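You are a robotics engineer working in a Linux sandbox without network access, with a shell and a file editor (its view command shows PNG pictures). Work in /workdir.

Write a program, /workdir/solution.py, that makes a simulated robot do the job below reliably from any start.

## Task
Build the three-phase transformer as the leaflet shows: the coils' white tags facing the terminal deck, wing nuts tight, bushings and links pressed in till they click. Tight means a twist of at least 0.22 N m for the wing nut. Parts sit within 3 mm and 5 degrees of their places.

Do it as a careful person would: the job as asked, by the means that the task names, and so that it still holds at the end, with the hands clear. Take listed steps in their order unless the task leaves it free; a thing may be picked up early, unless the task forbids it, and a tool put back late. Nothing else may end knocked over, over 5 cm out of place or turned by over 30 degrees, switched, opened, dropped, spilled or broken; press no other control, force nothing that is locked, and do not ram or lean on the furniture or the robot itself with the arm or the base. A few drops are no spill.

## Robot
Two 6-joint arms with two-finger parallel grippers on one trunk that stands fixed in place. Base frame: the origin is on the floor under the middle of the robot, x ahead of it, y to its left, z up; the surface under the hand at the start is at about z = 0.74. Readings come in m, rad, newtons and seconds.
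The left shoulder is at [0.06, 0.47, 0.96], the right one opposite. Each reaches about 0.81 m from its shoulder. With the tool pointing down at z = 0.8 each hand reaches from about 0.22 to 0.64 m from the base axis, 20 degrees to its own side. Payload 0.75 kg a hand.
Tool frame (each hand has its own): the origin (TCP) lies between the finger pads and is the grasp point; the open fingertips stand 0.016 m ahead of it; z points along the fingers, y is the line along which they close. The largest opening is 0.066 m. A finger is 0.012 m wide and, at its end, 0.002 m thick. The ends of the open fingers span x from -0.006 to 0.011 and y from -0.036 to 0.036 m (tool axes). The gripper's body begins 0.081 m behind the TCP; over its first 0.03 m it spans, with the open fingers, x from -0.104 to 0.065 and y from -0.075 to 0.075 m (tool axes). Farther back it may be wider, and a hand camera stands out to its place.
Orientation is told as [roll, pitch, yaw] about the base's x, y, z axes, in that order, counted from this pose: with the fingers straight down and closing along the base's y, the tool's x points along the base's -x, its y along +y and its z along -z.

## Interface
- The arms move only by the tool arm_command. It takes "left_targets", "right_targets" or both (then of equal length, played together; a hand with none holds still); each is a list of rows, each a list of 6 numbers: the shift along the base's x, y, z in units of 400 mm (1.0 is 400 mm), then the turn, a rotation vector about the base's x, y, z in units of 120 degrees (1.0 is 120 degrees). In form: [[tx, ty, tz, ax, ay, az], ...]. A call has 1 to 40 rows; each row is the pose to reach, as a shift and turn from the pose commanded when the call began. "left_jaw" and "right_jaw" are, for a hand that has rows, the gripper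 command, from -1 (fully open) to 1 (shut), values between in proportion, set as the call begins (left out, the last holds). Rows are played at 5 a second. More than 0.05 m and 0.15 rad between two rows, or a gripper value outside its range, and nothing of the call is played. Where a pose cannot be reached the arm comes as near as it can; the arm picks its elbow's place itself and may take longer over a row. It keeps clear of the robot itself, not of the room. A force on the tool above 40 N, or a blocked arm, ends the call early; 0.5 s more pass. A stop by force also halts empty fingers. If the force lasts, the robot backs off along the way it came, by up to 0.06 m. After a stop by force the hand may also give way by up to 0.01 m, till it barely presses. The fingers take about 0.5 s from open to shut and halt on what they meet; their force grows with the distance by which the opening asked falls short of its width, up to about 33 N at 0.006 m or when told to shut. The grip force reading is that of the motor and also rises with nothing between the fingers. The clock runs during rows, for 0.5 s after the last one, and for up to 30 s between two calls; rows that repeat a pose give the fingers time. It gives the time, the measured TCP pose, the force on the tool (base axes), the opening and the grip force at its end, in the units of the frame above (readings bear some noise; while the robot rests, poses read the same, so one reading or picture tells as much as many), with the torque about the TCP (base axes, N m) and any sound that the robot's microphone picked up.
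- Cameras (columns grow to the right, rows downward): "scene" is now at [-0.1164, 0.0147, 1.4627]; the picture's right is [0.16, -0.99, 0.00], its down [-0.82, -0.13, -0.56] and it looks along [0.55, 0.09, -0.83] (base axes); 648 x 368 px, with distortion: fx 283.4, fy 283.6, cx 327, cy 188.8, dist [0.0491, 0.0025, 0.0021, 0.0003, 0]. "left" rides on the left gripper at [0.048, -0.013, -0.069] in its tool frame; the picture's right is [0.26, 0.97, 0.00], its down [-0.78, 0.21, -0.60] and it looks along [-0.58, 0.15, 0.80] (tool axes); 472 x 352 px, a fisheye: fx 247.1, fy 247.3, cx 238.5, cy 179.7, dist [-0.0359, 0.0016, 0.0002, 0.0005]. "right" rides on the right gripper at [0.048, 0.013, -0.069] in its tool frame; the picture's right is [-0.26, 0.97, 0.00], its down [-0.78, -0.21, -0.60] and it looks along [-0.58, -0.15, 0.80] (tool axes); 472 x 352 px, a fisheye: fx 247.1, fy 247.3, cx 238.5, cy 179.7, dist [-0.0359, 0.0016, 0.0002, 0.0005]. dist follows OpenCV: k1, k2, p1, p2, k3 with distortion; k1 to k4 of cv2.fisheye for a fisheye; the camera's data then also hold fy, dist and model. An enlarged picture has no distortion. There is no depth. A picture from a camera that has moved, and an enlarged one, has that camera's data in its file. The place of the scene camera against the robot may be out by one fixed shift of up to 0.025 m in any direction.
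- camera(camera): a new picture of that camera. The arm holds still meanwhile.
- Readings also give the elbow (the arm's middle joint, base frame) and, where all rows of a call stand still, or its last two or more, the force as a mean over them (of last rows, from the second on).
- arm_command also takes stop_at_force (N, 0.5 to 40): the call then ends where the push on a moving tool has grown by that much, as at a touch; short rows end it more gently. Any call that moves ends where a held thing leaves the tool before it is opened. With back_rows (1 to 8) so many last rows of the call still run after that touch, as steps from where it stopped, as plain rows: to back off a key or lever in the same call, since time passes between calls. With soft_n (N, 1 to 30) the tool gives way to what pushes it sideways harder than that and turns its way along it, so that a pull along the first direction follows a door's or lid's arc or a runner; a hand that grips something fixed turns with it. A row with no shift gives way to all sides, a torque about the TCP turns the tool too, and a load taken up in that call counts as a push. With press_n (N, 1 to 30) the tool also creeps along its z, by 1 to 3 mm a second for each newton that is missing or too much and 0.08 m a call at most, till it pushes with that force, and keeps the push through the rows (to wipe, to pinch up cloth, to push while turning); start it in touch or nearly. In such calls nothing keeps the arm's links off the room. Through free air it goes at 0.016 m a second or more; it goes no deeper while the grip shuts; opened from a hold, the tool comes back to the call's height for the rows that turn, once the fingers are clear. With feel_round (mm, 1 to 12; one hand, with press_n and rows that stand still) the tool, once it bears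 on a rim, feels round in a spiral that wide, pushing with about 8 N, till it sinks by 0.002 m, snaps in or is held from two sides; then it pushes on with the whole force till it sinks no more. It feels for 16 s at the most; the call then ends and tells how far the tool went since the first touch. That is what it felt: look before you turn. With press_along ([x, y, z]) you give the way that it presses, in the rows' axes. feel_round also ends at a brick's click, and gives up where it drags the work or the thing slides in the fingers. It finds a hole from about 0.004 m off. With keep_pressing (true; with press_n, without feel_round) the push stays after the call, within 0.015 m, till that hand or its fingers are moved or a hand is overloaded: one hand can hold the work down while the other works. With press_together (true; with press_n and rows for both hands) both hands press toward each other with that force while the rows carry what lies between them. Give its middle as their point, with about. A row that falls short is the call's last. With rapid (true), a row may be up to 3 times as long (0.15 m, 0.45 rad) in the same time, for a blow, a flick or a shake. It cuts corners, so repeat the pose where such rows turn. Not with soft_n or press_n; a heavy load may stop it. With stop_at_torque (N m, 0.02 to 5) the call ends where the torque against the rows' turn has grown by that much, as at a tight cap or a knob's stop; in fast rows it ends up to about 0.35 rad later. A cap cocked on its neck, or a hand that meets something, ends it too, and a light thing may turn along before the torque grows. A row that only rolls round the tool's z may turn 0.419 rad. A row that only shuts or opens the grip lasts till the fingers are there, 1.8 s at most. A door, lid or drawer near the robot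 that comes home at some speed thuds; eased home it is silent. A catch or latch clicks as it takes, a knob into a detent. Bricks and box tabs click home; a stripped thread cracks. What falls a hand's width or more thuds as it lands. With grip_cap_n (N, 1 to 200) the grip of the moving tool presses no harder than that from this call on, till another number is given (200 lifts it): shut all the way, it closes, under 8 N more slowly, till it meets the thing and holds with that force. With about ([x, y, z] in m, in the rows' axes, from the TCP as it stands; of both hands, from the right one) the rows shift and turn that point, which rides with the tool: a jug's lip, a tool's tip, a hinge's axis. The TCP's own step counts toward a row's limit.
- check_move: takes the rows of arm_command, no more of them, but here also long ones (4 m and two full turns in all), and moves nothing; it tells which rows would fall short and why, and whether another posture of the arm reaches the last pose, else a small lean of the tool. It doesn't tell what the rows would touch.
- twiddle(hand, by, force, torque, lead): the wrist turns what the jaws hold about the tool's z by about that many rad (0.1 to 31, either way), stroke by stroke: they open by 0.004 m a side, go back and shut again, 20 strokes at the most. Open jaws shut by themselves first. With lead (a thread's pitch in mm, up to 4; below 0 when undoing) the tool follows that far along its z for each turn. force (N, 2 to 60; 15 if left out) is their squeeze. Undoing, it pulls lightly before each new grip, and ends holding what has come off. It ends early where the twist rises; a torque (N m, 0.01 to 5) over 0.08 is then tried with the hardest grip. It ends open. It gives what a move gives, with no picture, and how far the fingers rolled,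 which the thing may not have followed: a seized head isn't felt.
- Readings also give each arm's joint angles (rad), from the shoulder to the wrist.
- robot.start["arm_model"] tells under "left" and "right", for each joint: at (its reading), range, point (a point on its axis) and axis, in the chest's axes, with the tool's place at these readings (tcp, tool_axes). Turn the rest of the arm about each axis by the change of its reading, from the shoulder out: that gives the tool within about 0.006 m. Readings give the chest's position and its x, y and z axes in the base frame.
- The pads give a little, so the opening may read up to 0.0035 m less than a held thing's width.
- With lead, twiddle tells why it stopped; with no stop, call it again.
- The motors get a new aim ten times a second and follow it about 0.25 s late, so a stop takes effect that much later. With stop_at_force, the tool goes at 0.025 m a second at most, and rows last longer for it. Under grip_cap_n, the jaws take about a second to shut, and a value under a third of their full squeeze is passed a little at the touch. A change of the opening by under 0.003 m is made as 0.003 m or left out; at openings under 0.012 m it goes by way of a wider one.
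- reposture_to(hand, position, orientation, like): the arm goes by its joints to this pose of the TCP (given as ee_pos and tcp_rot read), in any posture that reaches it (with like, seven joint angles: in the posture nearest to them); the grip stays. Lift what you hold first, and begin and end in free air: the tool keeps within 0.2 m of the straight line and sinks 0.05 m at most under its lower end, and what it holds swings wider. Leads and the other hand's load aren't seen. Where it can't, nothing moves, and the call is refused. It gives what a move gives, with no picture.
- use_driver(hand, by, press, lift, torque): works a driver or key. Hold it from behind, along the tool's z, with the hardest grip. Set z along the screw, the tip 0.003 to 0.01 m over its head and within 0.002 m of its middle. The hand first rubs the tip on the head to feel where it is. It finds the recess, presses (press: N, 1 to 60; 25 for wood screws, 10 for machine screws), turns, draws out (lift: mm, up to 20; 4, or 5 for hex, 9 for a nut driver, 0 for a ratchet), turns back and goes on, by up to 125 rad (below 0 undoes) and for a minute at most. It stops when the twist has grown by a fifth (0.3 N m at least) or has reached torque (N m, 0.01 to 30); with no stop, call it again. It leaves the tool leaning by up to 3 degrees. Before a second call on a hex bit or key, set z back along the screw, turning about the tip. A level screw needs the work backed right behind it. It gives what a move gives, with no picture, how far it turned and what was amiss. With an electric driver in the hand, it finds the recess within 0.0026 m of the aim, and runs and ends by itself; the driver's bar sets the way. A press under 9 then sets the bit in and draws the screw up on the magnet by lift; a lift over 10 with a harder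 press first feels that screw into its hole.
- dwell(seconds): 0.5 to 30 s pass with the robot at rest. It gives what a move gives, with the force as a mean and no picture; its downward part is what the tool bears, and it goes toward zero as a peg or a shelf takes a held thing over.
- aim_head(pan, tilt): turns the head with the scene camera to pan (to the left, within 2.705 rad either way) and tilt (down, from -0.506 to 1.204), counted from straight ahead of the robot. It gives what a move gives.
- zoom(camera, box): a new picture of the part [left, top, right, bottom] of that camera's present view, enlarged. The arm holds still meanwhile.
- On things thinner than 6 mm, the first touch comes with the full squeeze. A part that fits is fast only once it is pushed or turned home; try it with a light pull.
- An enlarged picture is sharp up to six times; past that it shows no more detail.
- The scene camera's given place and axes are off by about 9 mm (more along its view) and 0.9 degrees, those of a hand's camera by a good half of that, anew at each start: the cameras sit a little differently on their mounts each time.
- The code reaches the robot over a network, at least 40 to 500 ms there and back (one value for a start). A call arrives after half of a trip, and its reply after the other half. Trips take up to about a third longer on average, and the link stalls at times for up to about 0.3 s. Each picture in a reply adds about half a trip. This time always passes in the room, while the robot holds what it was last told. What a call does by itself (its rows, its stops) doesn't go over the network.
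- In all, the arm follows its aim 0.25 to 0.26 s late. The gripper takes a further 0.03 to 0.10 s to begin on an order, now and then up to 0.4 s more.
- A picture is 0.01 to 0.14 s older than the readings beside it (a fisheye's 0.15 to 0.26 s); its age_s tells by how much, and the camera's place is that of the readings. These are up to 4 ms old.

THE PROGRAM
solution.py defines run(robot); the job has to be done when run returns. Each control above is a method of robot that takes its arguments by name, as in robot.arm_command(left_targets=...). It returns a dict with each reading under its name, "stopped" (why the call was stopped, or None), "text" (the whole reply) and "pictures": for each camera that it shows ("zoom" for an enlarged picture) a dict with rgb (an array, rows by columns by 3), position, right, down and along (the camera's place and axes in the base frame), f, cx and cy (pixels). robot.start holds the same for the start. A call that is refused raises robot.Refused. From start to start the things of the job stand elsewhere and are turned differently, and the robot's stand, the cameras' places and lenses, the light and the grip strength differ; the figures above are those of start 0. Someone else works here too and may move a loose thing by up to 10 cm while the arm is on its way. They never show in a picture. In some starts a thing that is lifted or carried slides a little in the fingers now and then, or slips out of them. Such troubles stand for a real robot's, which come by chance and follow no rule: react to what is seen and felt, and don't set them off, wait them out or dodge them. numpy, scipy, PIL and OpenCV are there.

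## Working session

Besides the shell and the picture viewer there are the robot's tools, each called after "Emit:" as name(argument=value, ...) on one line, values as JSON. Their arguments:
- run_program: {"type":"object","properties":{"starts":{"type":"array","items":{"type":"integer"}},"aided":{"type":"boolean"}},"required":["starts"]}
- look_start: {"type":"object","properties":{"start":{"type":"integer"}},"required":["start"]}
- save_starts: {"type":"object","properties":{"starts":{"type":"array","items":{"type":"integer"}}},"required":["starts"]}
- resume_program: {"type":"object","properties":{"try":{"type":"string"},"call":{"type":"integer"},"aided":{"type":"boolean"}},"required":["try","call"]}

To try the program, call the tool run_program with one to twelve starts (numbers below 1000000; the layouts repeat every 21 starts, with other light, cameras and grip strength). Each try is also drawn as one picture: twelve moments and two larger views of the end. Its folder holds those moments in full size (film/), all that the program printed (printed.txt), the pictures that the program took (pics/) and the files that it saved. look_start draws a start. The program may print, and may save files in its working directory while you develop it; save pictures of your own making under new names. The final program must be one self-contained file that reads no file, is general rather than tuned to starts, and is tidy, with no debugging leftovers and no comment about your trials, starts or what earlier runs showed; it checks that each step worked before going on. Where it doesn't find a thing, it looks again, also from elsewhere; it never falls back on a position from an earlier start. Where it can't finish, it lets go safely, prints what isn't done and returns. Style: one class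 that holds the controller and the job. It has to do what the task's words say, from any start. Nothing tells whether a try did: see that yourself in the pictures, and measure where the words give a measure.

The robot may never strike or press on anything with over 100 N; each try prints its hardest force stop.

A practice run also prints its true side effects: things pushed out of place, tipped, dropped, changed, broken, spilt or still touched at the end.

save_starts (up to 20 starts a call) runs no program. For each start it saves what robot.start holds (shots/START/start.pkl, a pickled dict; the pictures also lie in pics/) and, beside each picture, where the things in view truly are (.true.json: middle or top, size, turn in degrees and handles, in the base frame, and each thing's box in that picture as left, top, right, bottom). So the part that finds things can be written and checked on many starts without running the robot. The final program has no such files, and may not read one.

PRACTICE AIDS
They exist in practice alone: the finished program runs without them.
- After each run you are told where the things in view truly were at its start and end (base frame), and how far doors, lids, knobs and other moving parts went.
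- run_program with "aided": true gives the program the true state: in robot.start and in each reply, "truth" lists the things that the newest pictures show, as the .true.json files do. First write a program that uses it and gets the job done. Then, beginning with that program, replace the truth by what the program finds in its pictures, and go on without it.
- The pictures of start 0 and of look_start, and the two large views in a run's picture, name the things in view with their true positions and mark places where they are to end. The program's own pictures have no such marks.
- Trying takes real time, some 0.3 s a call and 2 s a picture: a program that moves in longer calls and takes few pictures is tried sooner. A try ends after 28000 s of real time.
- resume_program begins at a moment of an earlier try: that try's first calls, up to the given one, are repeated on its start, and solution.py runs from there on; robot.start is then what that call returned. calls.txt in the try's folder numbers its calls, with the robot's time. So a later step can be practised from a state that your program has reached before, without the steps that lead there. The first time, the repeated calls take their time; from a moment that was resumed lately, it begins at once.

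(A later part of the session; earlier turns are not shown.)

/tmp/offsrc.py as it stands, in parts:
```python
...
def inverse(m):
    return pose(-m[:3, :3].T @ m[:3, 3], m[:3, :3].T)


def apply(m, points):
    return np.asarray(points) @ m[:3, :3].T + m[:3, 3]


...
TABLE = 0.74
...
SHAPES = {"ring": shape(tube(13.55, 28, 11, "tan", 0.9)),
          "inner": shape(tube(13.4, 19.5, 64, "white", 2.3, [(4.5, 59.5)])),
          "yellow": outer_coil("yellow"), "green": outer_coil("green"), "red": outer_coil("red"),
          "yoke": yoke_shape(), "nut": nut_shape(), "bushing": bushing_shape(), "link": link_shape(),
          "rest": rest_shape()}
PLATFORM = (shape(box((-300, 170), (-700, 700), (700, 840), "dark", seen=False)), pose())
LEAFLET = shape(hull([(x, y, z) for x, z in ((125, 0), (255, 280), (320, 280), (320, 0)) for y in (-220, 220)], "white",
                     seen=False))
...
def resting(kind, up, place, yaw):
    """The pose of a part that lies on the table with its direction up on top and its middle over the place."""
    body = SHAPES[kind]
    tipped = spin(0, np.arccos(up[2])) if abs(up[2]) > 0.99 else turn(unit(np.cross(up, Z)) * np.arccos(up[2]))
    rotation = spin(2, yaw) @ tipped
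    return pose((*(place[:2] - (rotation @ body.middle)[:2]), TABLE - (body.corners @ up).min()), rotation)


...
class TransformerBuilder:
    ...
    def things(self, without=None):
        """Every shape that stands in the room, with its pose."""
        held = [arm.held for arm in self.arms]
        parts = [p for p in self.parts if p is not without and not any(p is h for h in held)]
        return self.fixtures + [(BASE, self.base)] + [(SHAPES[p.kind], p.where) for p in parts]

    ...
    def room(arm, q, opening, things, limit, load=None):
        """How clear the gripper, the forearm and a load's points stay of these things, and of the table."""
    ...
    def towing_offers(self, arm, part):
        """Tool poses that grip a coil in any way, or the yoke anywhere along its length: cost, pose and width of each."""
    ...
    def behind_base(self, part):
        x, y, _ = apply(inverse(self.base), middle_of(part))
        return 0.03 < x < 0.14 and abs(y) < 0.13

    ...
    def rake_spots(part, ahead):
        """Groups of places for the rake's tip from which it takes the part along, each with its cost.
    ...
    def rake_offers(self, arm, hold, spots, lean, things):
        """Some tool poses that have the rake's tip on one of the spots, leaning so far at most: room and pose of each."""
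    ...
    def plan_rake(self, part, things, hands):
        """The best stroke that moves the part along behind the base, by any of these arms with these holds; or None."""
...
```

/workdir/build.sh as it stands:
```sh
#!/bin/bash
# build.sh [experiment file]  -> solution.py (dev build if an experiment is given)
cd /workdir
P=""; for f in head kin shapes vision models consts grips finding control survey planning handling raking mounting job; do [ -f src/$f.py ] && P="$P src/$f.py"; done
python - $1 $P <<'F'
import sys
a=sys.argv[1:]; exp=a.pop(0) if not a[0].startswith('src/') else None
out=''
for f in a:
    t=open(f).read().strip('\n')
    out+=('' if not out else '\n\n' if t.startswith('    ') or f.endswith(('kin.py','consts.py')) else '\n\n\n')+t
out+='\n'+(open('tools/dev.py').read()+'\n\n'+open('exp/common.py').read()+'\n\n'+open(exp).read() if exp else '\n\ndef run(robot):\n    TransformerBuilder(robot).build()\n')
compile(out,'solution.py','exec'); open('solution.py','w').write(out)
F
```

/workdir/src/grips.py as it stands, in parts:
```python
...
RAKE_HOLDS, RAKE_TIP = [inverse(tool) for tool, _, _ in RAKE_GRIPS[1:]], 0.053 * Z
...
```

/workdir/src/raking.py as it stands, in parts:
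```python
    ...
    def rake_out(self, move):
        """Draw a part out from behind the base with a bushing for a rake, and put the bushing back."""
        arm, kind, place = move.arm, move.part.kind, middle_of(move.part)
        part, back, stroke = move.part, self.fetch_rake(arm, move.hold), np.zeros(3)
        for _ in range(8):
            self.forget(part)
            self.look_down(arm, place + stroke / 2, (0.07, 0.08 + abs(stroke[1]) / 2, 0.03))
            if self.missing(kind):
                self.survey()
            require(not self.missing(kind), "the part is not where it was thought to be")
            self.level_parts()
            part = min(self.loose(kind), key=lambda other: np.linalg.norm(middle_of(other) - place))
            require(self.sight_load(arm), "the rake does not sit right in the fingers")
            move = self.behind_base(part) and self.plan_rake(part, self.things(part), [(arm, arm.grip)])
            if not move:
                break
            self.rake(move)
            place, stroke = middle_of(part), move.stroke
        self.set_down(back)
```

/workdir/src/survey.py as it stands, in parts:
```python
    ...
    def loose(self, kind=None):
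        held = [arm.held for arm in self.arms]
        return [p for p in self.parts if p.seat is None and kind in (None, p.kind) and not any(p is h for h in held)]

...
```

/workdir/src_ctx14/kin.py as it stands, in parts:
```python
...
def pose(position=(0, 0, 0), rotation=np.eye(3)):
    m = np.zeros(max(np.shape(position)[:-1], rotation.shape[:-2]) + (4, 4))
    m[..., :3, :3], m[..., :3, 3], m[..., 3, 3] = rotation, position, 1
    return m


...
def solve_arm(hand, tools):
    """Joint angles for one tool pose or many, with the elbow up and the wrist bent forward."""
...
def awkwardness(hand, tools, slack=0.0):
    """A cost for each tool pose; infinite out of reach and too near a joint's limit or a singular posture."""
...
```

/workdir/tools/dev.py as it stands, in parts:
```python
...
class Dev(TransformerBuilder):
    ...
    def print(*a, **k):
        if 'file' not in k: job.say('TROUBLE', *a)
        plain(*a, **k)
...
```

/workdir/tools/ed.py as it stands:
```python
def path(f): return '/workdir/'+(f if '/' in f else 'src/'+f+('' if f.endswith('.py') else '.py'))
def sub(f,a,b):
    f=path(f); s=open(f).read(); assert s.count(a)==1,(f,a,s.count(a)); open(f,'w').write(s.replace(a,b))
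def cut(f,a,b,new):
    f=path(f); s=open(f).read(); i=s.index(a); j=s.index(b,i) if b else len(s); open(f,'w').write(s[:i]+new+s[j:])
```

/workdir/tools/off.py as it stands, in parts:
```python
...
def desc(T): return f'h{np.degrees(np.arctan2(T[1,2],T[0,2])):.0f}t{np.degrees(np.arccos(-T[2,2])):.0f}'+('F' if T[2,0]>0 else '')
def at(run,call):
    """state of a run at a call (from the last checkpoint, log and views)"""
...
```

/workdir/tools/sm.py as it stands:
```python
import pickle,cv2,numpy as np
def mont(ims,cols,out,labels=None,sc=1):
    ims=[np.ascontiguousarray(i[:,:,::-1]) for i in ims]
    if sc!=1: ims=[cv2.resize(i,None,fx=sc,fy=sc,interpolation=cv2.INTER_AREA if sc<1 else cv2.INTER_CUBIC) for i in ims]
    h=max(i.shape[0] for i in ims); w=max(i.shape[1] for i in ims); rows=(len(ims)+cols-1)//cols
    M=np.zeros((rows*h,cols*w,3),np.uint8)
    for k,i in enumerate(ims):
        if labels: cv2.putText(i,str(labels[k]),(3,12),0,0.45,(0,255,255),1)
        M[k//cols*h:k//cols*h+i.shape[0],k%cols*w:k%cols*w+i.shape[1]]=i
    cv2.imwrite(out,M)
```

```bash
cd /workdir/tools && cat > t_.py <<'E'
from off import *
s=at('036_start32',105); p=[p for p in s.loose('nut') if s.behind_base(p)][0]; arm=s.arms[0]; B=inverse(s.base); th=s.things(p)
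print([np.degrees(np.arctan2(h[2,0],h[2,2])) for h in RAKE_HOLDS+[arm.grip]], arm.grip[:3,3],[h[:3,3] for h in RAKE_HOLDS])
for spots,extra in s.rake_spots(p,s.base[:3,1]):
    print(extra,len(spots),(apply(B,spots)*1000).round()[::3,:2].tolist())
    for hold in [arm.grip]+RAKE_HOLDS:
        o=s.rake_offers(arm,hold,spots,1.0,th+[(SHAPES['nut'],p.where)]); print('  ',[(round(r*1000,1),desc(T)) for r,T in sorted(o,key=lambda o:-o[0])[:4]])
for i in range(4):
    m=s.plan_rake(p,th,[(arm,arm.grip)]); print(m and (round(m.cost,1),m.arm.hand,(apply(B@m.take@m.hold,RAKE_TIP)*1000).round(),(m.stroke*1000).round(),desc(m.take),desc(m.take@m.hold)),flush=True)
E
timeout 560 python t_.py 2>&1 | cut -c1-260
```

```text
[np.float64(-45.00000000000001), np.float64(45.00000000000001), np.float64(34.99999999999999), np.float64(-11.276563617824092)] [ 0.006 -0.     0.006] [array([-0.001,  0.   ,  0.007]), array([0.006, 0.   , 0.007]), array([0.005, 0.   , 0.007])]
0.0 13 [[52.0, -5.0], [49.0, -5.0], [49.0, -11.0], [46.0, -7.0], [46.0, -13.0]]
   []
   []
   [(np.float64(-2.1), 'h-58t45F')]
   []
1.0 5 [[55.0, 17.0], [55.0, 11.0]]
   [(np.float64(-3.4), 'h-50t37F')]
   []
   [(np.float64(-3.4), 'h-52t38F')]
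   [(np.float64(-2.9), 'h-52t37F')]
(np.float64(5.5), 'left', array([55., 15.,  5.]), array([ -1., 120.,   0.]), 'h-52t36F', 'h-117t33F')
(np.float64(5.5), 'left', array([55., 11.,  5.]), array([ -1., 120.,   0.]), 'h-46t38F', 'h-111t30F')
(np.float64(4.8), 'left', array([52., -9.,  5.]), array([ -1., 120.,   0.]), 'h-62t43F', 'h-111t50F')
(np.float64(4.9), 'left', array([52., -9.,  5.]), array([ -1., 120.,   0.]), 'h-64t43F', 'h-110t54F')
```

```bash
cd /workdir/tools && cat > e_.py <<'E'
from ed import *
sub('raking','''            move = self.behind_base(part) and self.plan_rake(part, self.things(part), [(arm, arm.grip)])
''','''            move = self.behind_base(part) and self.plan_rake(part, self.things(part), 2 * [(arm, arm.grip)])
''')
E
python e_.py; cd ..; cat exp/e12.py; ./build.sh exp/e12.py
```

```text
def experiment(s):
    require(s.calibrate(), "no base"); s.survey(); s.search(LOOSE_KINDS); s.clear_base()
    for arm in s.arms: s.park(arm)
    s.survey(); s.say('LEFT behind', [(p.kind, (middle_of(p) * 1000).round()) for p in s.loose() if s.behind_base(p)])
```

Emit:
run_program(starts=[53,74,61,82])

```text
start 53: the program ran to its end; ended at 1070 s after 340 calls; force stops 0; side effects: none; picture: runs/037_start53/film.png
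truly, at the start (base frame, m): end ring middle [0.54, 0.207, 0.745], turned -93.0 degrees; inner coil middle [0.351, 0.1, 0.772], turned 173.0 degrees; yellow outer coil middle [0.632, 0.209, 0.768], turned -176.0 degrees; end ring middle [0.702, 0.351, 0.745], turned -131.0 degrees; inner coil middle [0.341, -0.014, 0.772], turned -80.0 degrees; green outer coil middle [0.589, 0.409, 0.768], turned 89.0 degrees; end ring middle [0.273, 0.185, 0.745], turned -171.0 degrees; inner coil middle [0.418, 0.49, 0.772], turned 98.0 degrees; red outer coil middle [0.465, 0.336, 0.768], turned -51.0 degrees; top yoke middle [0.314, -0.293, 0.75], turned -97.0 degrees; plug-in bushing middle [0.55, -0.239, 0.753], turned 126.0 degrees; plug-in bushing middle [0.48, -0.177, 0.753], turned 80.0 degrees; plug-in bushing middle [0.49, -0.436, 0.753], turned 176.0 degrees; wing nut middle [0.621, 0.037, 0.748], turned 56.0 degrees; star link middle [0.419, 0.049, 0.747], turned 114.0 degrees; wing nut middle [0.388, -0.262, 0.748], turned -93.0 degrees
truly, at the end (base frame, m): end ring middle [0.54, 0.207, 0.745], turned -93.0 degrees; inner coil middle [0.351, 0.1, 0.772], turned 173.0 degrees; yellow outer coil middle [0.405, 0.212, 0.768], turned 65.0 degrees; end ring middle [0.702, 0.351, 0.745], turned -131.0 degrees; inner coil middle [0.341, -0.014, 0.772], turned -80.0 degrees; green outer coil middle [0.589, 0.409, 0.768], turned 89.0 degrees; end ring middle [0.273, 0.185, 0.745], turned -171.0 degrees; inner coil middle [0.418, 0.49, 0.772], turned 98.0 degrees; red outer coil middle [0.465, 0.336, 0.768], turned -51.0 degrees; top yoke middle [0.314, -0.293, 0.75], turned -97.0 degrees; plug-in bushing middle [0.55, -0.239, 0.753], turned 126.0 degrees; plug-in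 bushing middle [0.48, -0.177, 0.753], turned 80.0 degrees; plug-in bushing middle [0.306, 0.471, 0.753], turned -179.0 degrees; wing nut middle [0.621, 0.037, 0.748], turned 56.0 degrees; star link middle [0.419, 0.049, 0.747], turned 114.0 degrees; wing nut middle [0.388, -0.262, 0.748], turned -93.0 degrees

start 74: the program ran to its end; ended at 391 s after 143 calls; force stops 0; side effects: none; picture: runs/037_start74/film.png
truly, at the start (base frame, m): end ring middle [0.54, 0.207, 0.745], turned -93.0 degrees; inner coil middle [0.351, 0.1, 0.772], turned 173.0 degrees; yellow outer coil middle [0.632, 0.21, 0.768], turned -176.0 degrees; end ring middle [0.701, 0.351, 0.745], turned -131.0 degrees; inner coil middle [0.341, -0.014, 0.772], turned -80.0 degrees; green outer coil middle [0.588, 0.409, 0.768], turned 89.0 degrees; end ring middle [0.273, 0.185, 0.745], turned -171.0 degrees; inner coil middle [0.418, 0.49, 0.772], turned 98.0 degrees; red outer coil middle [0.465, 0.336, 0.768], turned -51.0 degrees; top yoke middle [0.314, -0.293, 0.75], turned -97.0 degrees; plug-in bushing middle [0.55, -0.239, 0.753], turned 126.0 degrees; plug-in bushing middle [0.48, -0.177, 0.753], turned 80.0 degrees; plug-in bushing middle [0.491, -0.436, 0.753], turned 176.0 degrees; wing nut middle [0.621, 0.037, 0.748], turned 56.0 degrees; star link middle [0.419, 0.049, 0.747], turned 114.0 degrees; wing nut middle [0.389, -0.262, 0.748], turned -93.0 degrees
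truly, at the end (base frame, m): end ring middle [0.54, 0.207, 0.745], turned -93.0 degrees; inner coil middle [0.351, 0.1, 0.772], turned 173.0 degrees; yellow outer coil middle [0.632, 0.21, 0.768], turned -176.0 degrees; end ring middle [0.701, 0.351, 0.745], turned -131.0 degrees; inner coil middle [0.341, -0.014, 0.772], turned -80.0 degrees; green outer coil middle [0.588, 0.409, 0.768], turned 89.0 degrees; end ring middle [0.273, 0.185, 0.745], turned -171.0 degrees; inner coil middle [0.418, 0.49, 0.772], turned 98.0 degrees; red outer coil middle [0.465, 0.336, 0.768], turned -51.0 degrees; top yoke middle [0.314, -0.293, 0.75], turned -97.0 degrees; plug-in bushing middle [0.55, -0.239, 0.753], turned 126.0 degrees; plug-in bushing middle [0.48, -0.177, 0.753], turned 80.0 degrees; plug-in bushing middle [0.328, 0.516, 0.753], turned 151.0 degrees; wing nut middle [0.621, 0.037, 0.748], turned 56.0 degrees; star link middle [0.419, 0.049, 0.747], turned 114.0 degrees; wing nut middle [0.389, -0.262, 0.748], turned -93.0 degrees

start 61: the program ran to its end; ended at 2390 s after 760 calls; force stops 0; side effects: none; picture: runs/037_start61/film.png
truly, at the start (base frame, m): end ring middle [0.517, 0.188, 0.745], turned 161.0 degrees; inner coil middle [0.642, 0.024, 0.772], turned 161.0 degrees; yellow outer coil middle [0.588, 0.433, 0.768], turned -39.0 degrees; end ring middle [0.357, 0.453, 0.745], turned 38.0 degrees; inner coil middle [0.421, 0.008, 0.772], turned -33.0 degrees; green outer coil middle [0.644, 0.301, 0.768], turned -102.0 degrees; end ring middle [0.348, 0.143, 0.745], turned -41.0 degrees; inner coil middle [0.49, 0.289, 0.772], turned 110.0 degrees; red outer coil middle [0.623, 0.144, 0.768], turned -88.0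 degrees; top yoke middle [0.754, -0.327, 0.75], turned 164.0 degrees; plug-in bushing middle [0.366, -0.084, 0.753], turned 163.0 degrees; plug-in bushing middle [0.32, -0.182, 0.753], turned -116.0 degrees; plug-in bushing middle [0.412, -0.503, 0.753], turned -178.0 degrees; wing nut middle [0.557, -0.258, 0.748], turned -19.0 degrees; star link middle [0.639, -0.324, 0.747], turned 88.0 degrees; wing nut middle [0.586, -0.193, 0.748], turned 104.0 degrees
truly, at the end (base frame, m): end ring middle [0.517, 0.188, 0.745], turned 161.0 degrees; inner coil middle [0.667, 0.022, 0.759], turned -174.0 degrees; yellow outer coil middle [0.588, 0.433, 0.768], turned -39.0 degrees; end ring middle [0.357, 0.453, 0.745], turned 38.0 degrees; inner coil middle [0.421, 0.008, 0.772], turned -33.0 degrees; green outer coil middle [0.644, 0.301, 0.768], turned -102.0 degrees; end ring middle [0.348, 0.16, 0.745], turned -42.0 degrees; inner coil middle [0.49, 0.289, 0.772], turned 110.0 degrees; red outer coil middle [0.335, 0.104, 0.769], turned -84.0 degrees; top yoke middle [0.754, -0.327, 0.75], turned 164.0 degrees; plug-in bushing middle [0.315, -0.345, 0.753], turned -59.0 degrees; plug-in bushing middle [0.319, -0.183, 0.753], turned 154.0 degrees; plug-in bushing middle [0.412, -0.503, 0.753], turned -178.0 degrees; wing nut middle [0.557, -0.258, 0.748], turned -19.0 degrees; star link middle [0.639, -0.324, 0.747], turned 88.0 degrees; wing nut middle [0.586, -0.193, 0.748], turned 104.0 degrees
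inner: the grip is not sound
inner: the grip is not sound

start 82: the program ran to its end; ended at 294 s after 113 calls; force stops 0; side effects: none; picture: runs/037_start82/film.png
truly, at the start (base frame, m): end ring middle [0.517, 0.188, 0.745], turned 161.0 degrees; inner coil middle [0.642, 0.024, 0.772], turned 161.0 degrees; yellow outer coil middle [0.588, 0.433, 0.768], turned -39.0 degrees; end ring middle [0.357, 0.453, 0.745], turned 38.0 degrees; inner coil middle [0.421, 0.008, 0.772], turned -33.0 degrees; green outer coil middle [0.644, 0.301, 0.768], turned -102.0 degrees; end ring middle [0.348, 0.143, 0.745], turned -41.0 degrees; inner coil middle [0.49, 0.289, 0.772], turned 110.0 degrees; red outer coil middle [0.623, 0.144, 0.768], turned -88.0 degrees; top yoke middle [0.754, -0.327, 0.75], turned 164.0 degrees; plug-in bushing middle [0.366, -0.084, 0.753], turned 163.0 degrees; plug-in bushing middle [0.32, -0.182, 0.753], turned -116.0 degrees; plug-in bushing middle [0.412, -0.503, 0.753], turned -178.0 degrees; wing nut middle [0.557, -0.258, 0.748], turned -19.0 degrees; star link middle [0.639, -0.324, 0.747], turned 88.0 degrees; wing nut middle [0.586, -0.193, 0.748], turned 104.0 degrees
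truly, at the end (base frame, m): end ring middle [0.517, 0.188, 0.745], turned 161.0 degrees; inner coil middle [0.645, 0.059, 0.76], turned -178.0 degrees; yellow outer coil middle [0.588, 0.433, 0.768], turned -39.0 degrees; end ring middle [0.357, 0.453, 0.745], turned 38.0 degrees; inner coil middle [0.421, 0.008, 0.772], turned -33.0 degrees; green outer coil middle [0.644, 0.301, 0.768], turned -102.0 degrees; end ring middle [0.348, 0.143, 0.745], turned -41.0 degrees; inner coil middle [0.49, 0.289, 0.772], turned 110.0 degrees; red outer coil middle [0.619, 0.197, 0.768], turned -89.0 degrees; top yoke middle [0.754, -0.327, 0.75], turned 164.0 degrees; plug-in bushing middle [0.366, -0.084, 0.753], turned 163.0 degrees; plug-in bushing middle [0.32, -0.182, 0.753], turned -116.0 degrees; plug-in bushing middle [0.412, -0.503, 0.753], turned -178.0 degrees; wing nut middle [0.557, -0.258, 0.748], turned -19.0 degrees; star link middle [0.639, -0.324, 0.747], turned 88.0 degrees; wing nut middle [0.586, -0.193, 0.748], turned 104.0 degrees
red: the part slipped out of the fingers
```

```bash
cd /workdir; for k in 53 74 61 82; do echo "== $k"; grep "MOVE\|RAKE\|TROUBLE\|SEARCH\|robot:\|LEFT\|real" runs/037_start$k/say.txt | cut -c1-140 | head -26; done
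```

```text
== 53
[58 v25 120s] MOVE nut left slide rake 4.6 [623.  46. 748.] h-60t47F [ -1. 126.   0.] w24
[58 v25 120s] MOVE bushing right relay 25.1 [ 496. -427.  753.] h-2t5 h-131t16 [287. -77. 753.] w26 a0 M7.6/12.2
[75 v30 184s] MOVE bushing left relay 8.4 [ 301. -101.  753.] h-60t14 h164t21 [353. 297. 753.] w26 a0 M10.4/12.2
[113 v48 249s]   RAKE nut 6.2 [623.  46. 748.] h-49t41F h-117t42F [-1. 72.  0.]
[132 v57 313s]   RAKE nut 4.8 [620.  46. 748.] h-62t46F h-121t52F [ -1. 126.   0.]
[148 v64 367s]   RAKE nut 5.4 [618.  48. 748.] h-52t37F h-131t33F [ -1. 126.   0.]
[164 v74 430s]   RAKE nut 4.8 [623.  46. 748.] h-61t48F h-119t52F [ -1. 126.   0.]
[180 v81 494s]   RAKE nut 4.6 [619.  48. 748.] h-59t45F h-118t51F [ -1. 126.   0.]
[193 v84 552s]   RAKE nut 4.8 [622.  47. 748.] h-59t44F h-115t49F [ -1. 126.   0.]
[199 v86 604s]   RAKE nut 4.7 [622.  48. 748.] h-60t42F h-112t46F [ -1. 126.   0.]
[221 v99 668s]   RAKE nut 4.7 [623.  46. 748.] h-60t43F h-109t48F [ -1. 126.   0.]
[241 v104 745s] MOVE yellow left rough 0.5 [636. 221. 768.] h-23t32 h-143t32 [399. 220. 740.] w58 a0 M11.4/12.2
[257 v109 804s] MOVE nut left slide rake 4.4 [623.  46. 748.] h-55t43F [ -1. 150.   0.] w24
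[257 v109 804s] MOVE bushing left relay 8.5 [345. 324. 753.] h115t4F h-161t16F [300. 507. 753.] w26 a0 M5.9/12.2
[285 v119 885s]   RAKE nut 4.2 [620.  48. 748.] h-62t48F h-121t56F [ -1. 150.   0.]
[292 v121 931s]   RAKE nut 4.2 [619.  48. 748.] h-59t43F h-126t46F [ -1. 150.   0.]
[308 v128 986s]   RAKE nut 4.2 [620.  49. 748.] h-59t43F h-126t47F [ -1. 150.   0.]
[340 v145 1069s] LEFT behind []
[340 v145 1069s] real 2303
== 74
[58 v25 121s] MOVE nut left slide rake 4.5 [622.  45. 748.] h-59t47F [ -1. 126.   0.] w24
[58 v25 121s] MOVE bushing right relay 25.1 [ 496. -428.  753.] h-3t5 h-131t16 [287. -77. 753.] w26 a0 M7.6/12.2
[75 v30 187s] MOVE bushing left relay 8.4 [ 299. -101.  753.] h-61t15 h-120t15 [333. 543. 753.] w26 a0 M10.4/12.2
[105 v40 247s]   RAKE nut 4.6 [621.  44. 748.] h-56t45F h-120t48F [ -1. 126.   0.]
[114 v44 302s]   RAKE nut 4.6 [620.  45. 748.] h-59t45F h-124t46F [ -1. 126.   0.]
[143 v57 389s] LEFT behind []
[143 v57 389s] real 987
== 61
[92 v35 266s] SEARCH 10 missing []
[92 v35 266s] MOVE red left slide hook 1.4 [633. 139. 768.] h-30t30 [-75. 130.   0.] w8
[123 v38 343s] TROUBLE look round red
[124 v39 343s] MOVE inner left slide hook 7.1 [649.  19. 772.] h-50t45 [ 0. 60.  0.] w32
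[145 v42 406s] TROUBLE look round inner
[146 v43 406s] MOVE inner left rough 7.4 [649.  44. 760.] h-38t42F h22t42F [429. -54. 760.] w20 a12 M12.5/12.2
[153 v45 448s] TROUBLE inner: the grip is not sound
[197 v63 572s] SEARCH 10 missing ['ring']
[197 v63 572s] MOVE inner right slide rake 6.4 [645.  19. 760.] h42t44 [ 0. 12.  0.] w24
[219 v70 677s] MOVE inner right slide rake 6.7 [645.  19. 760.] h55t49F [ 0. 12.  0.] w24
[231 v75 733s]   RAKE inner 6.6 [644.  18. 760.] h57t48F h100t52 [ 0. 12.  0.]
[249 v80 785s]   RAKE inner 6.3 [645.  19. 760.] h54t48F h98t52 [ 0. 12.  0.]
[271 v89 843s]   RAKE inner 6.4 [645.  19. 760.] h56t48F h99t52 [ 0. 12.  0.]
[288 v96 892s]   RAKE inner 6.7 [645.  19. 760.] h52t48F h98t45 [ 0. 24.  0.]
[296 v98 939s]   RAKE inner 6.1 [645.  19. 760.] h56t50F h98t55 [ 0. 12.  0.]
[315 v103 993s]   RAKE inner 6.2 [646.  18. 760.] h57t48F h98t53 [ 0. 12.  0.]
[336 v110 1044s]   RAKE inner 6.4 [644.  17. 760.] h66t63F h103t61 [ 0. 24.  0.]
[359 v117 1112s]   RAKE inner 6.6 [647.  24. 760.] h58t49F h98t51 [ 0. 12.  0.]
[378 v122 1163s] MOVE inner right slide rake 6.8 [647.  24. 760.] h61t58F [ 0. 12.  0.] w24
[390 v127 1212s]   RAKE inner 6.7 [650.  27. 760.] h60t61F h100t52 [ 0. 12.  0.]
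[402 v130 1261s]   RAKE inner 6.8 [647.  25. 760.] h53t43F h106t35 [ 0. 12.  0.]
[416 v133 1307s]   RAKE inner 6.6 [647.  25. 760.] h62t58F h99t49 [ 0. 12.  0.]
[432 v136 1362s]   RAKE inner 6.4 [648.  25. 760.] h62t58F h101t51 [ 0. 12.  0.]
[452 v141 1423s]   RAKE inner 6.6 [648.  25. 760.] h64t65F h100t59 [ 0. 12.  0.]
[472 v148 1484s]   RAKE inner 6.7 [647.  25. 760.] h64t57F h103t45 [ 0. 12.  0.]
[489 v151 1541s]   RAKE inner 6.6 [647.  25. 760.] h65t65F h101t58 [ 0. 12.  0.]
== 82
[59 v25 113s] MOVE red left rough 0.9 [633. 139. 768.] h-55t67 h-115t67 [320.  20. 740.] w57 a0 M11.6/12.2
[67 v27 162s]    robot: arm_command ['stopped in row 6 (left hand): the held thing left the tool; the commanded pose is now the measured one
[67 v27 162s] TROUBLE red: the part slipped out of the fingers
[78 v35 172s] MOVE red left slide hook 1.6 [628. 128. 768.] h-30t20 [-34. 126.   0.] w40
[81 v36 211s] TROUBLE look round red
[82 v37 211s] MOVE inner left slide hook 7.1 [648.  18. 772.] h-50t45 [ 0. 60.  0.] w32
[103 v40 271s] TROUBLE look round inner
[113 v49 293s] LEFT behind [('inner', array([650.,  53., 759.]))]
[113 v49 293s] real 917
```

```bash
cd /workdir && awk '/RAKE/{c++} c>=1 && c<=5' runs/037_start53/say.txt | grep -v "glide" | cut -c1-135 | head -52; echo; awk '/RAKE/{c++} c>=1' runs/037_start74/say.txt | grep -v "glide" | cut -c1-135 | head -24
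```

```text
[113 v48 249s]   RAKE nut 6.2 [623.  46. 748.] h-49t41F h-117t42F [-1. 72.  0.]
[114 v48 293s]        rake [58. 15. 40.] err [-5. -3.  0.] [-0.  2. -8.] F [-8.  4.  1.] w 22.5
[115 v48 295s]        rake [58. 15. 26.] err [ 3.8  4.1 -2.1] [-0.  0.  9.] F [ 4. -1.  2.] w 22.5
[118 v51 295s]    part nut 0.82/29 [-3.   0.8 -0. ] [-0.   0.2 -1.8]
[119 v51 297s]        rake [55. 16. 26.] err [-0.   0.8  0.6] [ 6. -0. -7.] F [ 9. -4. -3.] w 22.5
[122 v53 298s]        rake [55. 16. 26.] err [0.1 0.6 1. ] [ 5. -3. -5.] F [ 6. -3. -3.] w 22.5
[123 v53 299s]        rake [55. 16. 26.] err [ 0.9  0.5 -0.3] [-5.  0.  9.] F [1. 1. 1.] w 22.5
[124 v53 300s]        rake [55. 16. 19.] err [ 1.  -0.2  6.9] [-6. -5. -0.] F [-10.   8.   4.] w 22.5
[125 v53 301s]        rake [55. 16. 12.] err [ 4.7  1.8 12.3] [ -3. -19.  -5.] F [-14.  10.   9.] w 22.5
[126 v53 303s]        rake [60. 18. 69.] err [ -4.5  -1.1 -12.3] [ 3. 19. 13.] F [ 2. -1. -4.] w 22.5
[127 v53 304s]        rake [55. 17. 69.] err [-0.8 -0.6 -0.4] [  1.   1. -10.] F [ 1. -0. -3.] w 22.5
[132 v57 313s]    load True 0.52 8 [-0.2  0.2  0.5] [-0.3  0.  -0.3]
[132 v57 313s]   RAKE nut 4.8 [620.  46. 748.] h-62t46F h-121t52F [ -1. 126.   0.]
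[133 v57 349s]        rake [ 50. -13.  68.] err [1.1 0.2 1.8] [-3. -1. -6.] F [-6.  3.  0.] w 22.5
[134 v57 351s]        rake [ 50. -13.  26.] err [4.8 3.8 2.9] [ 0. -3.  7.] F [10. -4. -2.] w 22.5
[135 v58 351s]    part nut 0.00/0 [-3.6  0.8 -0. ] [-9.1  7.  -7.7]
[136 v58 352s]        rake [ 50. -13.  26.] err [5.1 4.7 2.7] [-1. -7. 15.] F [ 4. -1. -1.] w 22.5
[137 v58 354s]        rake [ 50. -13.  26.] err [3.  3.8 2. ] [-0. -3.  1.] F [-6.  7.  8.] w 22.5
[140 v60 355s]        rake [ 50. -13.  26.] err [3.5 3.8 2. ] [-9.  7. 11.] F [-6.  9. 11.] w 22.5
[141 v60 356s]        rake [ 50. -13.  19.] err [9.1 7.3 2.5] [-3. -1. 23.] F [-5.  8.  9.] w 22.5
[142 v60 358s]        rake [59. -6. 67.] err [-15.4  -9.7 -12.6] [ 18.   8. -37.] F [ 2. -0. -3.] w 22.5
[143 v60 359s]        rake [ 43. -16.  66.] err [ 0.6 -0.2 -0. ] [ 0. -1.  2.] F [ 3. -2. -3.] w 22.5
[148 v64 367s]    load True 0.53 8 [ 0.2  0.1 -0.2] [-0.3  0.5 -0.3]
[148 v64 367s]   RAKE nut 5.4 [618.  48. 748.] h-52t37F h-131t33F [ -1. 126.   0.]
[149 v64 408s]        rake [53. 15. 40.] err [ 2.9 -0.5  2.6] [ 5. -1. -5.] F [-8.  4.  0.] w 22.5
[150 v64 409s]        rake [53. 15. 26.] err [ 1.5 -0.7  9.3] [-13.  -1.   6.] F [-11.   7.  10.] w 22.5
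[151 v64 411s]        rake [54. 14. 65.] err [ -2.7   2.9 -13.1] [13.  9. -1.] F [ 2. -1. -4.] w 22.5
[152 v64 412s]        rake [52. 17. 65.] err [ 0.3 -0.   1.1] [-1. -1.  0.] F [ 3. -2. -3.] w 22.5
[163 v73 430s] SURVEY missing []
[164 v74 430s]    load True 0.57 4 [ 0.1  0.  -0. ] [-0.   0.1 -0. ]
[164 v74 430s]   RAKE nut 4.8 [623.  46. 748.] h-61t48F h-119t52F [ -1. 126.   0.]
[165 v74 474s]        rake [ 55. -13.  68.] err [-5.3 -1.3 -0.6] [ 0.  8. -9.] F [-7.  4.  1.] w 22.5
[166 v74 477s]        rake [ 55. -13.  26.] err [7.5 8.2 0.1] [-4. -3. 10.] F [10. -4. -4.] w 22.5
[167 v75 477s]    part nut 0.00/0 [-0. -0.  0.] [-9.7  6.  -0. ]
[168 v75 479s]        rake [ 55. -13.  26.] err [ 7.1  8.9 -0.1] [-1.  1. 17.] F [ 8. -3. -4.] w 22.5
[169 v75 480s]        rake [ 55. -13.  26.] err [7.9 7.8 2.6] [  0. -12.  16.] F [ 3. -0. -4.] w 22.5
[172 v77 482s]        rake [ 55. -13.  26.] err [6.  6.8 3. ] [-3. -2. 12.] F [-3.  5.  3.] w 22.5
[173 v77 483s]        rake [ 55. -13.  19.] err [8.6 7.  8.3] [-7. -0. 20.] F [-5.  7.  7.] w 22.5
[174 v77 485s]        rake [63. -6. 72.] err [-14.9  -9.7 -12.7] [ 19.   9. -37.] F [ 4. -1. -4.] w 22.5
[175 v77 486s]        rake [ 48. -16.  72.] err [-0.   0.4 -1.6] [2. 2. 2.] F [ 2. -0. -4.] w 22.5
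[180 v81 494s]    load True 0.49 8 [-0.2  0.   0.2] [-0.  0. -0.]
[180 v81 494s]   RAKE nut 4.6 [619.  48. 748.] h-59t45F h-118t51F [ -1. 126.   0.]
[181 v81 532s]        rake [51. -8. 47.] err [ 1.5 -0.9  2.2] [-0. -6. -8.] F [ 2. -1.  0.] w 22.5
[182 v81 534s]        rake [51. -8. 26.] err [-0.1  3.7 -2.9] [-4. 17.  7.] F [-3.  5.  8.] w 22.5
[183 v82 534s]    part nut 0.00/0 [-2.1  0.2 -0. ] [ -8.6   7.6 -14.8]
[184 v82 535s]        rake [51. -8. 26.] err [ 1.8  3.5 -1.2] [ 5. -6.  0.] F [ 1.  1. -3.] w 22.5
[185 v82 536s]        rake [51. -8. 26.] err [1.7 2.5 0.3] [1. 4. 8.] F [-1.  2. -0.] w 22.5
[186 v82 537s]        rake [51. -8. 26.] err [2.1 2.1 0.5] [ 1. -3.  4.] F [-3.  2.  2.] w 22.5
[187 v82 538s]        rake [51. -8. 19.] err [3.7 3.  5.2] [-4. -4.  5.] F [-8.  7.  3.] w 22.5
[188 v82 539s]        rake [51. -8. 12.] err [9.3 6.4 6.3] [-13.  -3.  20.] F [-5.  6.  7.] w 22.5
[189 v82 541s]        rake [60. -1. 63.] err [-14.2 -10.1 -11.8] [ 16.  10. -28.] F [ 6. -3. -3.] w 22.5
[190 v82 542s]        rake [ 46. -11.  63.] err [ 0.6 -0.9  1. ] [-6. -5.  1.] F [ 4. -2. -3.] w 22.5

[105 v40 247s]   RAKE nut 4.6 [621.  44. 748.] h-56t45F h-120t48F [ -1. 126.   0.]
[106 v40 287s]        rake [ 54. -12.  54.] err [ 2.2 -0.6  2.5] [ -1. -10.   0.] F [-0.  1.  0.] w 23.0
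[107 v40 289s]        rake [ 54. -12.  26.] err [2.8 0.8 5.6] [-1. -6. -3.] F [ 8. -3. -2.] w 23.0
[108 v40 290s]        rake [ 57. -11.  62.] err [-2.1  2.6 -9.4] [ 6. 10.  6.] F [ 1.  0. -4.] w 23.0
[109 v40 292s]        rake [55. -8. 61.] err [ 0.2 -0.1 -0.3] [ 1. -0.  2.] F [ 2.  0. -3.] w 23.0
[114 v44 302s]    load True 0.47 8 [ 0.2 -0.  -0.2] [0.  0.3 0. ]
[114 v44 302s]   RAKE nut 4.6 [620.  45. 748.] h-59t45F h-124t46F [ -1. 126.   0.]
[115 v44 341s]        rake [ 53. -11.  54.] err [-1.   0.6  2.4] [ 6. -2. -1.] F [-8.  4.  2.] w 23.0
[116 v44 343s]        rake [ 53. -11.  26.] err [ 7.3  7.2 -3.6] [ 1.  4. 15.] F [6. 0. 4.] w 23.0
[117 v45 343s]    part nut 1.00/15 [ 0.7  1.3 -0.2] [ 0.  -0.   0.8]
[118 v45 345s]        rake [ 54. -10.  26.] err [3.1 3.6 1.5] [ 4. -4.  7.] F [10. -4. -6.] w 23.0
[119 v45 346s]        rake [ 54. -10.  26.] err [2.7 2.5 2.6] [ -2. -10.  -3.] F [ 6.  2. -1.] w 23.0
[120 v45 347s]        rake [ 54. -10.  26.] err [2.4 2.9 2.1] [-4.  3.  9.] F [0. 3. 2.] w 23.0
[121 v45 348s]        rake [ 54. -10.  19.] err [4.5 5.2 5.3] [ 4. -3. 14.] F [-6.  6.  2.] w 23.0
[122 v45 350s]        rake [ 54. -10.  12.] err [ 7.1  2.3 10.3] [-12. -11.  12.] F [-7. 10. 10.] w 23.0
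[123 v45 352s]        rake [61. -7. 67.] err [-17.9 -16.7 -10.3] [  7.  10. -39.] F [ 6. -3. -2.] w 23.0
[124 v45 353s]        rake [ 43. -24.  67.] err [-2.1  0.8 -5.2] [ 9. 13.  3.] F [ 0. -0. -4.] w 23.0
[127 v47 362s]    load True 0.47 8 [-0.3 -0.   0.6] [ 0.4 -0.1  0.4]
[129 v48 370s]    load True 0.51 8 [-1.4 -0.1 -2.3] [-0.2 -6.1 -0.2]
[134 v49 377s]    part bushing 0.70/151 [0.9 0.7 0.4] [-0.5  0.3  1.8]
[143 v57 389s] SURVEY missing []
[143 v57 389s] LEFT behind []
[143 v57 389s] real 987
```

```bash
cd /workdir/tools && cat ../src/kin.py | sed -n 1,142p | grep -n "def \|^[A-Z]" | cut -c1-150; cat > t_.py <<'E'
from off import *
s=at('036_start32',58); s.parts=[]
for by in (0.02,-0.03,-0.08):
    s.base=pose((0.57,by,TABLE)); s.fixtures=[PLATFORM,(LEAFLET,s.base)]; th=s.things()
    for x in (0.054,0.07):
        row=[]
        for arm,side in ((s.arms[1],1),(s.arms[0],-1)):
            best=None
            for lead in np.arange(-0.06,0.13,0.01):
                p=SimpleNamespace(kind='yoke',where=resting('yoke',Z,apply(s.base,(x,side*(lead-0.081),0)),np.pi/2))
                for c,T,w in sorted([o for o in s.towing_offers(arm,p) if o[0]<np.inf],key=lambda o:o[0]):
                    q=solve_arm(arm.hand,T)
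                    if min(s.room(arm,q,0.024,th,0.004))>0: best=(round(lead*1000),desc(T),round(float(awkwardness(arm.hand,T)),1)); break
            row.append((arm.hand,best))
        print(by,x,row,flush=True)
E
timeout 500 python t_.py 2>&1 | cut -c1-200
```

```text
3:X, Y, Z = np.eye(3)
4:DOWN = np.diag([-1.0, 1.0, -1.0])
7:def turn(vector):
11:def turn_of(matrix):
15:def spin(axis, angle):
23:def pose(position=(0, 0, 0), rotation=np.eye(3)):
29:def inverse(m):
33:def apply(m, points):
37:def unit(v):
41:def wrap(angle):
45:def aimed(yaw, tilt):
52:SIDE = {"left": -1.0, "right": 1.0}
53:SHOULDER = {"left": np.array([0.06, 0.47, 0.96]), "right": np.array([0.06, -0.47, 0.96])}
54:UPPER, ELBOW_SET, FOREARM, HAND = 0.30585, 0.19595, 0.3, 0.1997
55:LOW = np.array([-3.054, -1.815, 0.035, -3.054, -1.833, -3.054])
56:HIGH = np.array([3.054, 1.222, 3.107, 3.054, 2.199, 3.054])
57:STIFFNESS = np.array([43.0, 265.0, 227.0, 78.0, 37.0, 10.4])
58:PLAY = np.array([1.0, 3.9, 0.6, 2.5, 2.5, 3.5]) * 1e-3
59:RUB = np.array([0.0, 0.5, 0.7, 0.0, 0.0, 0.0])
62:def chain(hand, q):
76:def solve_arm(hand, tools):
89:def jacobian(hand, q, point=None):
94:def droop(hand, q, load=0.0):
103:def strain(q, load):
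110:def shoulder_held(hand, q, angle):
118:def awkwardness(hand, tools, slack=0.0):
127:def permitted(q):
132:def between(first, last, share):
138:def joint_steps(hand, first, last, stride=0.028, swing=0.11):
0.02 0.054 [('right', None), ('left', (-30, 'h-90t35F', 0.6))]
0.02 0.07 [('right', None), ('left', None)]
-0.03 0.054 [('right', (-20, 'h90t45', 0.6)), ('left', None)]
-0.03 0.07 [('right', None), ('left', None)]
-0.08 0.054 [('right', (30, 'h90t45', 0.6)), ('left', None)]
-0.08 0.07 [('right', (-40, 'h90t35', 0.8)), ('left', None)]
```

```bash
cd /workdir; cat tools/chan.py | cut -c1-220; sed -n 60,142p src/kin.py; grep -n "def clearance" -A22 src/shapes.py
```

```text
"""signed-distance grid of base+leaflet (base frame), vectorised feasibility"""
from off import *
from scipy.ndimage import distance_transform_edt as edt
import os
G0=np.array([-0.16,-0.30,-0.03]); GS=0.0015; GN=np.array([280,400,220])
def make():
    g=np.stack(np.meshgrid(*[np.arange(n) for n in GN],indexing='ij'),-1).astype(np.float32)*GS+G0
    occ=g[...,2]<0
    for body in (BASE,LEAFLET):
        for P,m,h in zip(body.planes,body.middles,body.halves):
            lo=np.clip(((m-h-G0)/GS).astype(int)-1,0,GN); hi=np.clip(((m+h-G0)/GS).astype(int)+2,0,GN); sl=tuple(slice(a,b) for a,b in zip(lo,hi))
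            sub=g[sl]; ins=np.ones(sub.shape[:3],bool)
            for p in P: ins&=(sub@p[:3]+p[3])<=0
            occ[sl]|=ins
    d=np.where(occ,-(edt(occ)-0.5),edt(~occ)-0.5)*GS
    return d.astype(np.float32)
if os.path.exists('/tmp/sdf.npy'): D=np.load('/tmp/sdf.npy')
else: D=make(); np.save('/tmp/sdf.npy',D)
def gap(tools,pts,mar,base):
    T=(inverse(base)@tools).astype(np.float32); out=[]
    for t in np.array_split(T,max(len(T)//400,1)):
        P=pts.astype(np.float32)@np.swapaxes(t[:,:3,:3],1,2)+t[:,None,:3,3]
        c=np.clip(np.rint((P-G0)/GS).astype(np.int32),0,GN-1)
        out.append((D[c[...,0],c[...,1],c[...,2]]-mar).min(1))
    return np.concatenate(out)
def reach_ok(hand,T,bend=0.25,sh=0.0375):
    q=solve_arm(hand,T)
    return (q[:,2]-ELBOW_SET>bend)&(q[:,4]>0.2)&(HIGH[1]-q[:,1]>sh)&(np.minimum(q-LOW,HIGH-q)[:,[0,2,3,4,5]].min(1)>0.1)
def scan(base,tip,hand,openings=(0,),n=60000,rg=np.random.default_rng(0),bend=0.25,sh=0.0375,maxn=2500,ext=0.0):
    res=[]
    for o in openings:
        pts,mar=gripper_skin(hand,o)
        for side in ((0,) if o<10 else (1,-1)):
            yaw,roll,tilt=rg.uniform((-2,-np.pi,0),(2,np.pi,1.4),(n,3)).T
            axes=aimed(yaw,tilt)@spin(2,roll)
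            T=pose(tip-axes@(0.0025,side*(o/2+1)*MM,0.016+ext),axes)
            ok=np.nonzero(reach_ok(hand,T,bend,sh))[0][:maxn]
            if len(ok):
                g=gap(T[ok],pts,mar,base)
                res+=[(a,o,side,round(np.degrees(yaw[i])),round(np.degrees(tilt[i])),round(np.degrees(roll[i])),T[i]) for a,i in zip(g,ok)]
    res.sort(key=lambda e:-e[0]); return res
def show(r): return f'{sum(e[0]>0 for e in r):4d} '+(' '.join(f'({e[0]*1000:.0f} o{e[1]} h{e[3]} t{e[4]} r{e[5]})' for e in r[:2]))
def best(base,tip,hand,opening,point,bend=0.25,sh=0.0375,rg=np.random.default_rng(0),extra=None,starts=4):
    """max clearance over orientations with tool point `point` at tip"""
    pts,mar=gripper_skin(hand,opening)
    keep=np.zeros(len(pts),bool); keep[rg.choice(len(pts),900,replace=False)]=True
    if extra is not None: pts=np.vstack([pts,extra]); mar=np.r_[mar,np.zeros(len(extra))]; keep=np.r_[keep,np.ones(len(extra),bool)]
    def mk(a): ax=aimed(a[:,0],a[:,1])@spin(2,a[:,2]); return pose(tip-ax@point,ax)
    a=rg.uniform((-2,0,-np.pi),(2,1.6,np.pi),(40000,3)); a=a[reach_ok(hand,mk(a),bend,sh)][:900]
    if not len(a): return (-0.099,)+(0,0,0)
    g=gap(mk(a),pts[keep],mar[keep],base); top=a[np.argsort(-g)[:starts*3]]
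    for sg in (0.12,0.06,0.03):
        c=(top[:,None]+rg.normal(size=(len(top),14,3))*sg*[1,1,2]); c[:,0]=top
        T=mk(c.reshape(-1,3)); g=np.where(reach_ok(hand,T,bend,sh),gap(T,pts,mar,base),-1).reshape(len(top),-1)
        top=c[np.arange(len(top)),g.argmax(1)]; g=g.max(1); o=np.argsort(-g)[:starts]; top,g=top[o],g[o]
    return (g[0],*np.degrees(top[0]).round())
def fmt(r): return f'{r[0]*1000:3.0f}(h{r[1]:.0f} t{r[2]:.0f} r{r[3]:.0f})'


def chain(hand, q):
    """Tool pose, and a point and the direction of each joint's axis."""
    s, start = SIDE[hand], SHOULDER[hand]
    r1 = spin(2, s * q[0])
    elbow = start + r1 @ spin(1, q[1] + ELBOW_SET) @ Z * UPPER
    r3 = r1 @ spin(1, q[1] + q[2])
    wrist = elbow + r3[:, 2] * FOREARM
    r4 = r3 @ spin(2, s * q[3])
    r6 = r4 @ spin(1, q[4]) @ spin(2, s * q[5])
    points = np.array([start, start, elbow, wrist, wrist, wrist])
    axes = np.array([s * Z, r1[:, 1], r1[:, 1], s * r3[:, 2], r4[:, 1], s * r6[:, 2]])
    return pose(wrist + r6[:, 2] * HAND, r6), points, axes


def solve_arm(hand, tools):
    """Joint angles for one tool pose or many, with the elbow up and the wrist bent forward."""
    s = SIDE[hand]
    v = tools[..., :3, 3] - tools[..., :3, 2] * HAND - SHOULDER[hand]
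    far = np.linalg.norm(v, axis=-1)
    bend = np.arccos(np.clip((far ** 2 - UPPER ** 2 - FOREARM ** 2) / (2 * UPPER * FOREARM), -1, 1))
    heading = np.arctan2(v[..., 1], v[..., 0])
    lean = np.arccos(v[..., 2] / far) - np.arctan2(FOREARM * np.sin(bend), UPPER + FOREARM * np.cos(bend))
    m = np.swapaxes(spin(2, heading) @ spin(1, lean + bend), -1, -2) @ tools[..., :3, :3]
    return np.stack([s * heading, lean - ELBOW_SET, bend + ELBOW_SET, s * np.arctan2(m[..., 1, 2], m[..., 0, 2]),
                     np.arccos(np.clip(m[..., 2, 2], -1, 1)), s * np.arctan2(m[..., 2, 1], -m[..., 2, 0])], -1)


def jacobian(hand, q, point=None):
    tool, points, axes = chain(hand, q)
    return np.vstack([np.cross(axes, (tool[:3, 3] if point is None else point) - points).T, axes.T])


def droop(hand, q, load=0.0):
    """How far the weight of the arm and its load bends each soft joint, and the play that friction leaves it."""
    tool, points, axes = chain(hand, q)
    weights = [(points[2], 2, 14.0), (points[3] + 0.08 * tool[:3, 2], 6, 5.0), (tool[:3, 3], 6, load)]
    bent = sum((np.cross(at - points, -weight * Z) * axes).sum(1) * (np.arange(6) < bearers)
               for at, bearers, weight in weights) / STIFFNESS
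    return bent, PLAY + RUB * np.abs(bent)


def strain(q, load):
    """The moment that the shoulder bears in one posture or many."""
    upper, fore = q[..., 1] + ELBOW_SET, q[..., 1] + q[..., 2]
    outward = np.cos(q[..., 4]) * np.sin(fore) + np.sin(q[..., 4]) * np.cos(q[..., 3]) * np.cos(fore)
    return (6.65 + load * UPPER) * np.sin(upper) + (4.18 + load * FOREARM) * np.sin(fore) + (1.0 + load * HAND) * outward


def shoulder_held(hand, q, angle):
    """The posture with the shoulder at this angle instead, and the tool at the same height and slant."""
    height = UPPER * (np.cos(q[1] + ELBOW_SET) - np.cos(angle + ELBOW_SET)) + FOREARM * np.cos(q[1] + q[2])
    other = np.r_[q[0], angle, np.arccos(np.clip(height / FOREARM, -1, 1)) - angle, q[3:]]
    tool, points, _ = chain(hand, q)
    return solve_arm(hand, pose(chain(hand, other)[1][3] - points[3]) @ tool)


def awkwardness(hand, tools, slack=0.0):
    """A cost for each tool pose; infinite out of reach and too near a joint's limit or a singular posture."""
    q = solve_arm(hand, tools)
    bend, wrist = q[..., 2] - ELBOW_SET, q[..., 4]
    room = (np.minimum(q - LOW, HIGH - q) * [1, 4, 1, 1, 1, 1]).min(-1)
    cost = 3 * np.maximum(0.6 - bend, 0) + 2 * np.maximum(0.5 - wrist, 0) + 2 * np.maximum(0.4 - room, 0)
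    return np.where(np.minimum(np.minimum(bend, wrist) - 0.1, room) < 0.15 - slack, np.inf, cost + 0.1 * q[..., 3] ** 2)


def permitted(q):
    """The nearest posture that keeps off the joints' limits, the stretched elbow and the straight wrist."""
    return np.clip(q, np.maximum(LOW + 0.1, [-4, -4, 0.4, -4, 0.2, -4]), HIGH - [0.1, 0.0, 0.1, 0.1, 0.1, 0.1])


def between(first, last, share):
    """The pose that share of the way from first to last."""
    return pose(first[:3, 3] + share * (last - first)[:3, 3],
                turn(share * turn_of(last[:3, :3] @ first[:3, :3].T)) @ first[:3, :3])


def joint_steps(hand, first, last, stride=0.028, swing=0.11):
    """Joint angles on the straight way between two postures, so close that the tool makes short steps."""
    rates = [jacobian(hand, first + share * (last - first)) @ (last - first) for share in (0, 0.25, 0.5, 0.75, 1)]
    count = int(max(max(np.linalg.norm(r[:3]) / stride, np.linalg.norm(r[3:]) / swing) for r in rates)) + 1
    return [first + (last - first) * (i + 1) / count for i in range(count)]
137:def clearance(points, margins, things, limit=0.012):
138-    """The least room, up to limit, between points with their margins and these placed shapes."""
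139-    least, low, high = limit, points.min(0), points.max(0)
140-    for body, where, *_ in things:
141-        middle, span = apply(where, body.middle), body.reach + limit + margins.max()
142-        if np.linalg.norm(middle - np.clip(middle, low, high)) > span:
143-            continue
144-        close = ((points - middle) ** 2).sum(1) < span ** 2
145-        local, spare = apply(inverse(where), points[close]), margins[close]
146-        boxed = np.abs(local[:, None] - body.middles) - body.halves < (limit + spare)[:, None, None]
147-        point, solid = np.nonzero(boxed.all(2))
148-        planes = body.planes[solid]
149-        gaps = (np.einsum("nkc,nc->nk", planes[:, :, :3], local[point]) + planes[:, :, 3]).max(1) - spare[point]
150-        least = gaps.min(initial=least)
151-    return least
```

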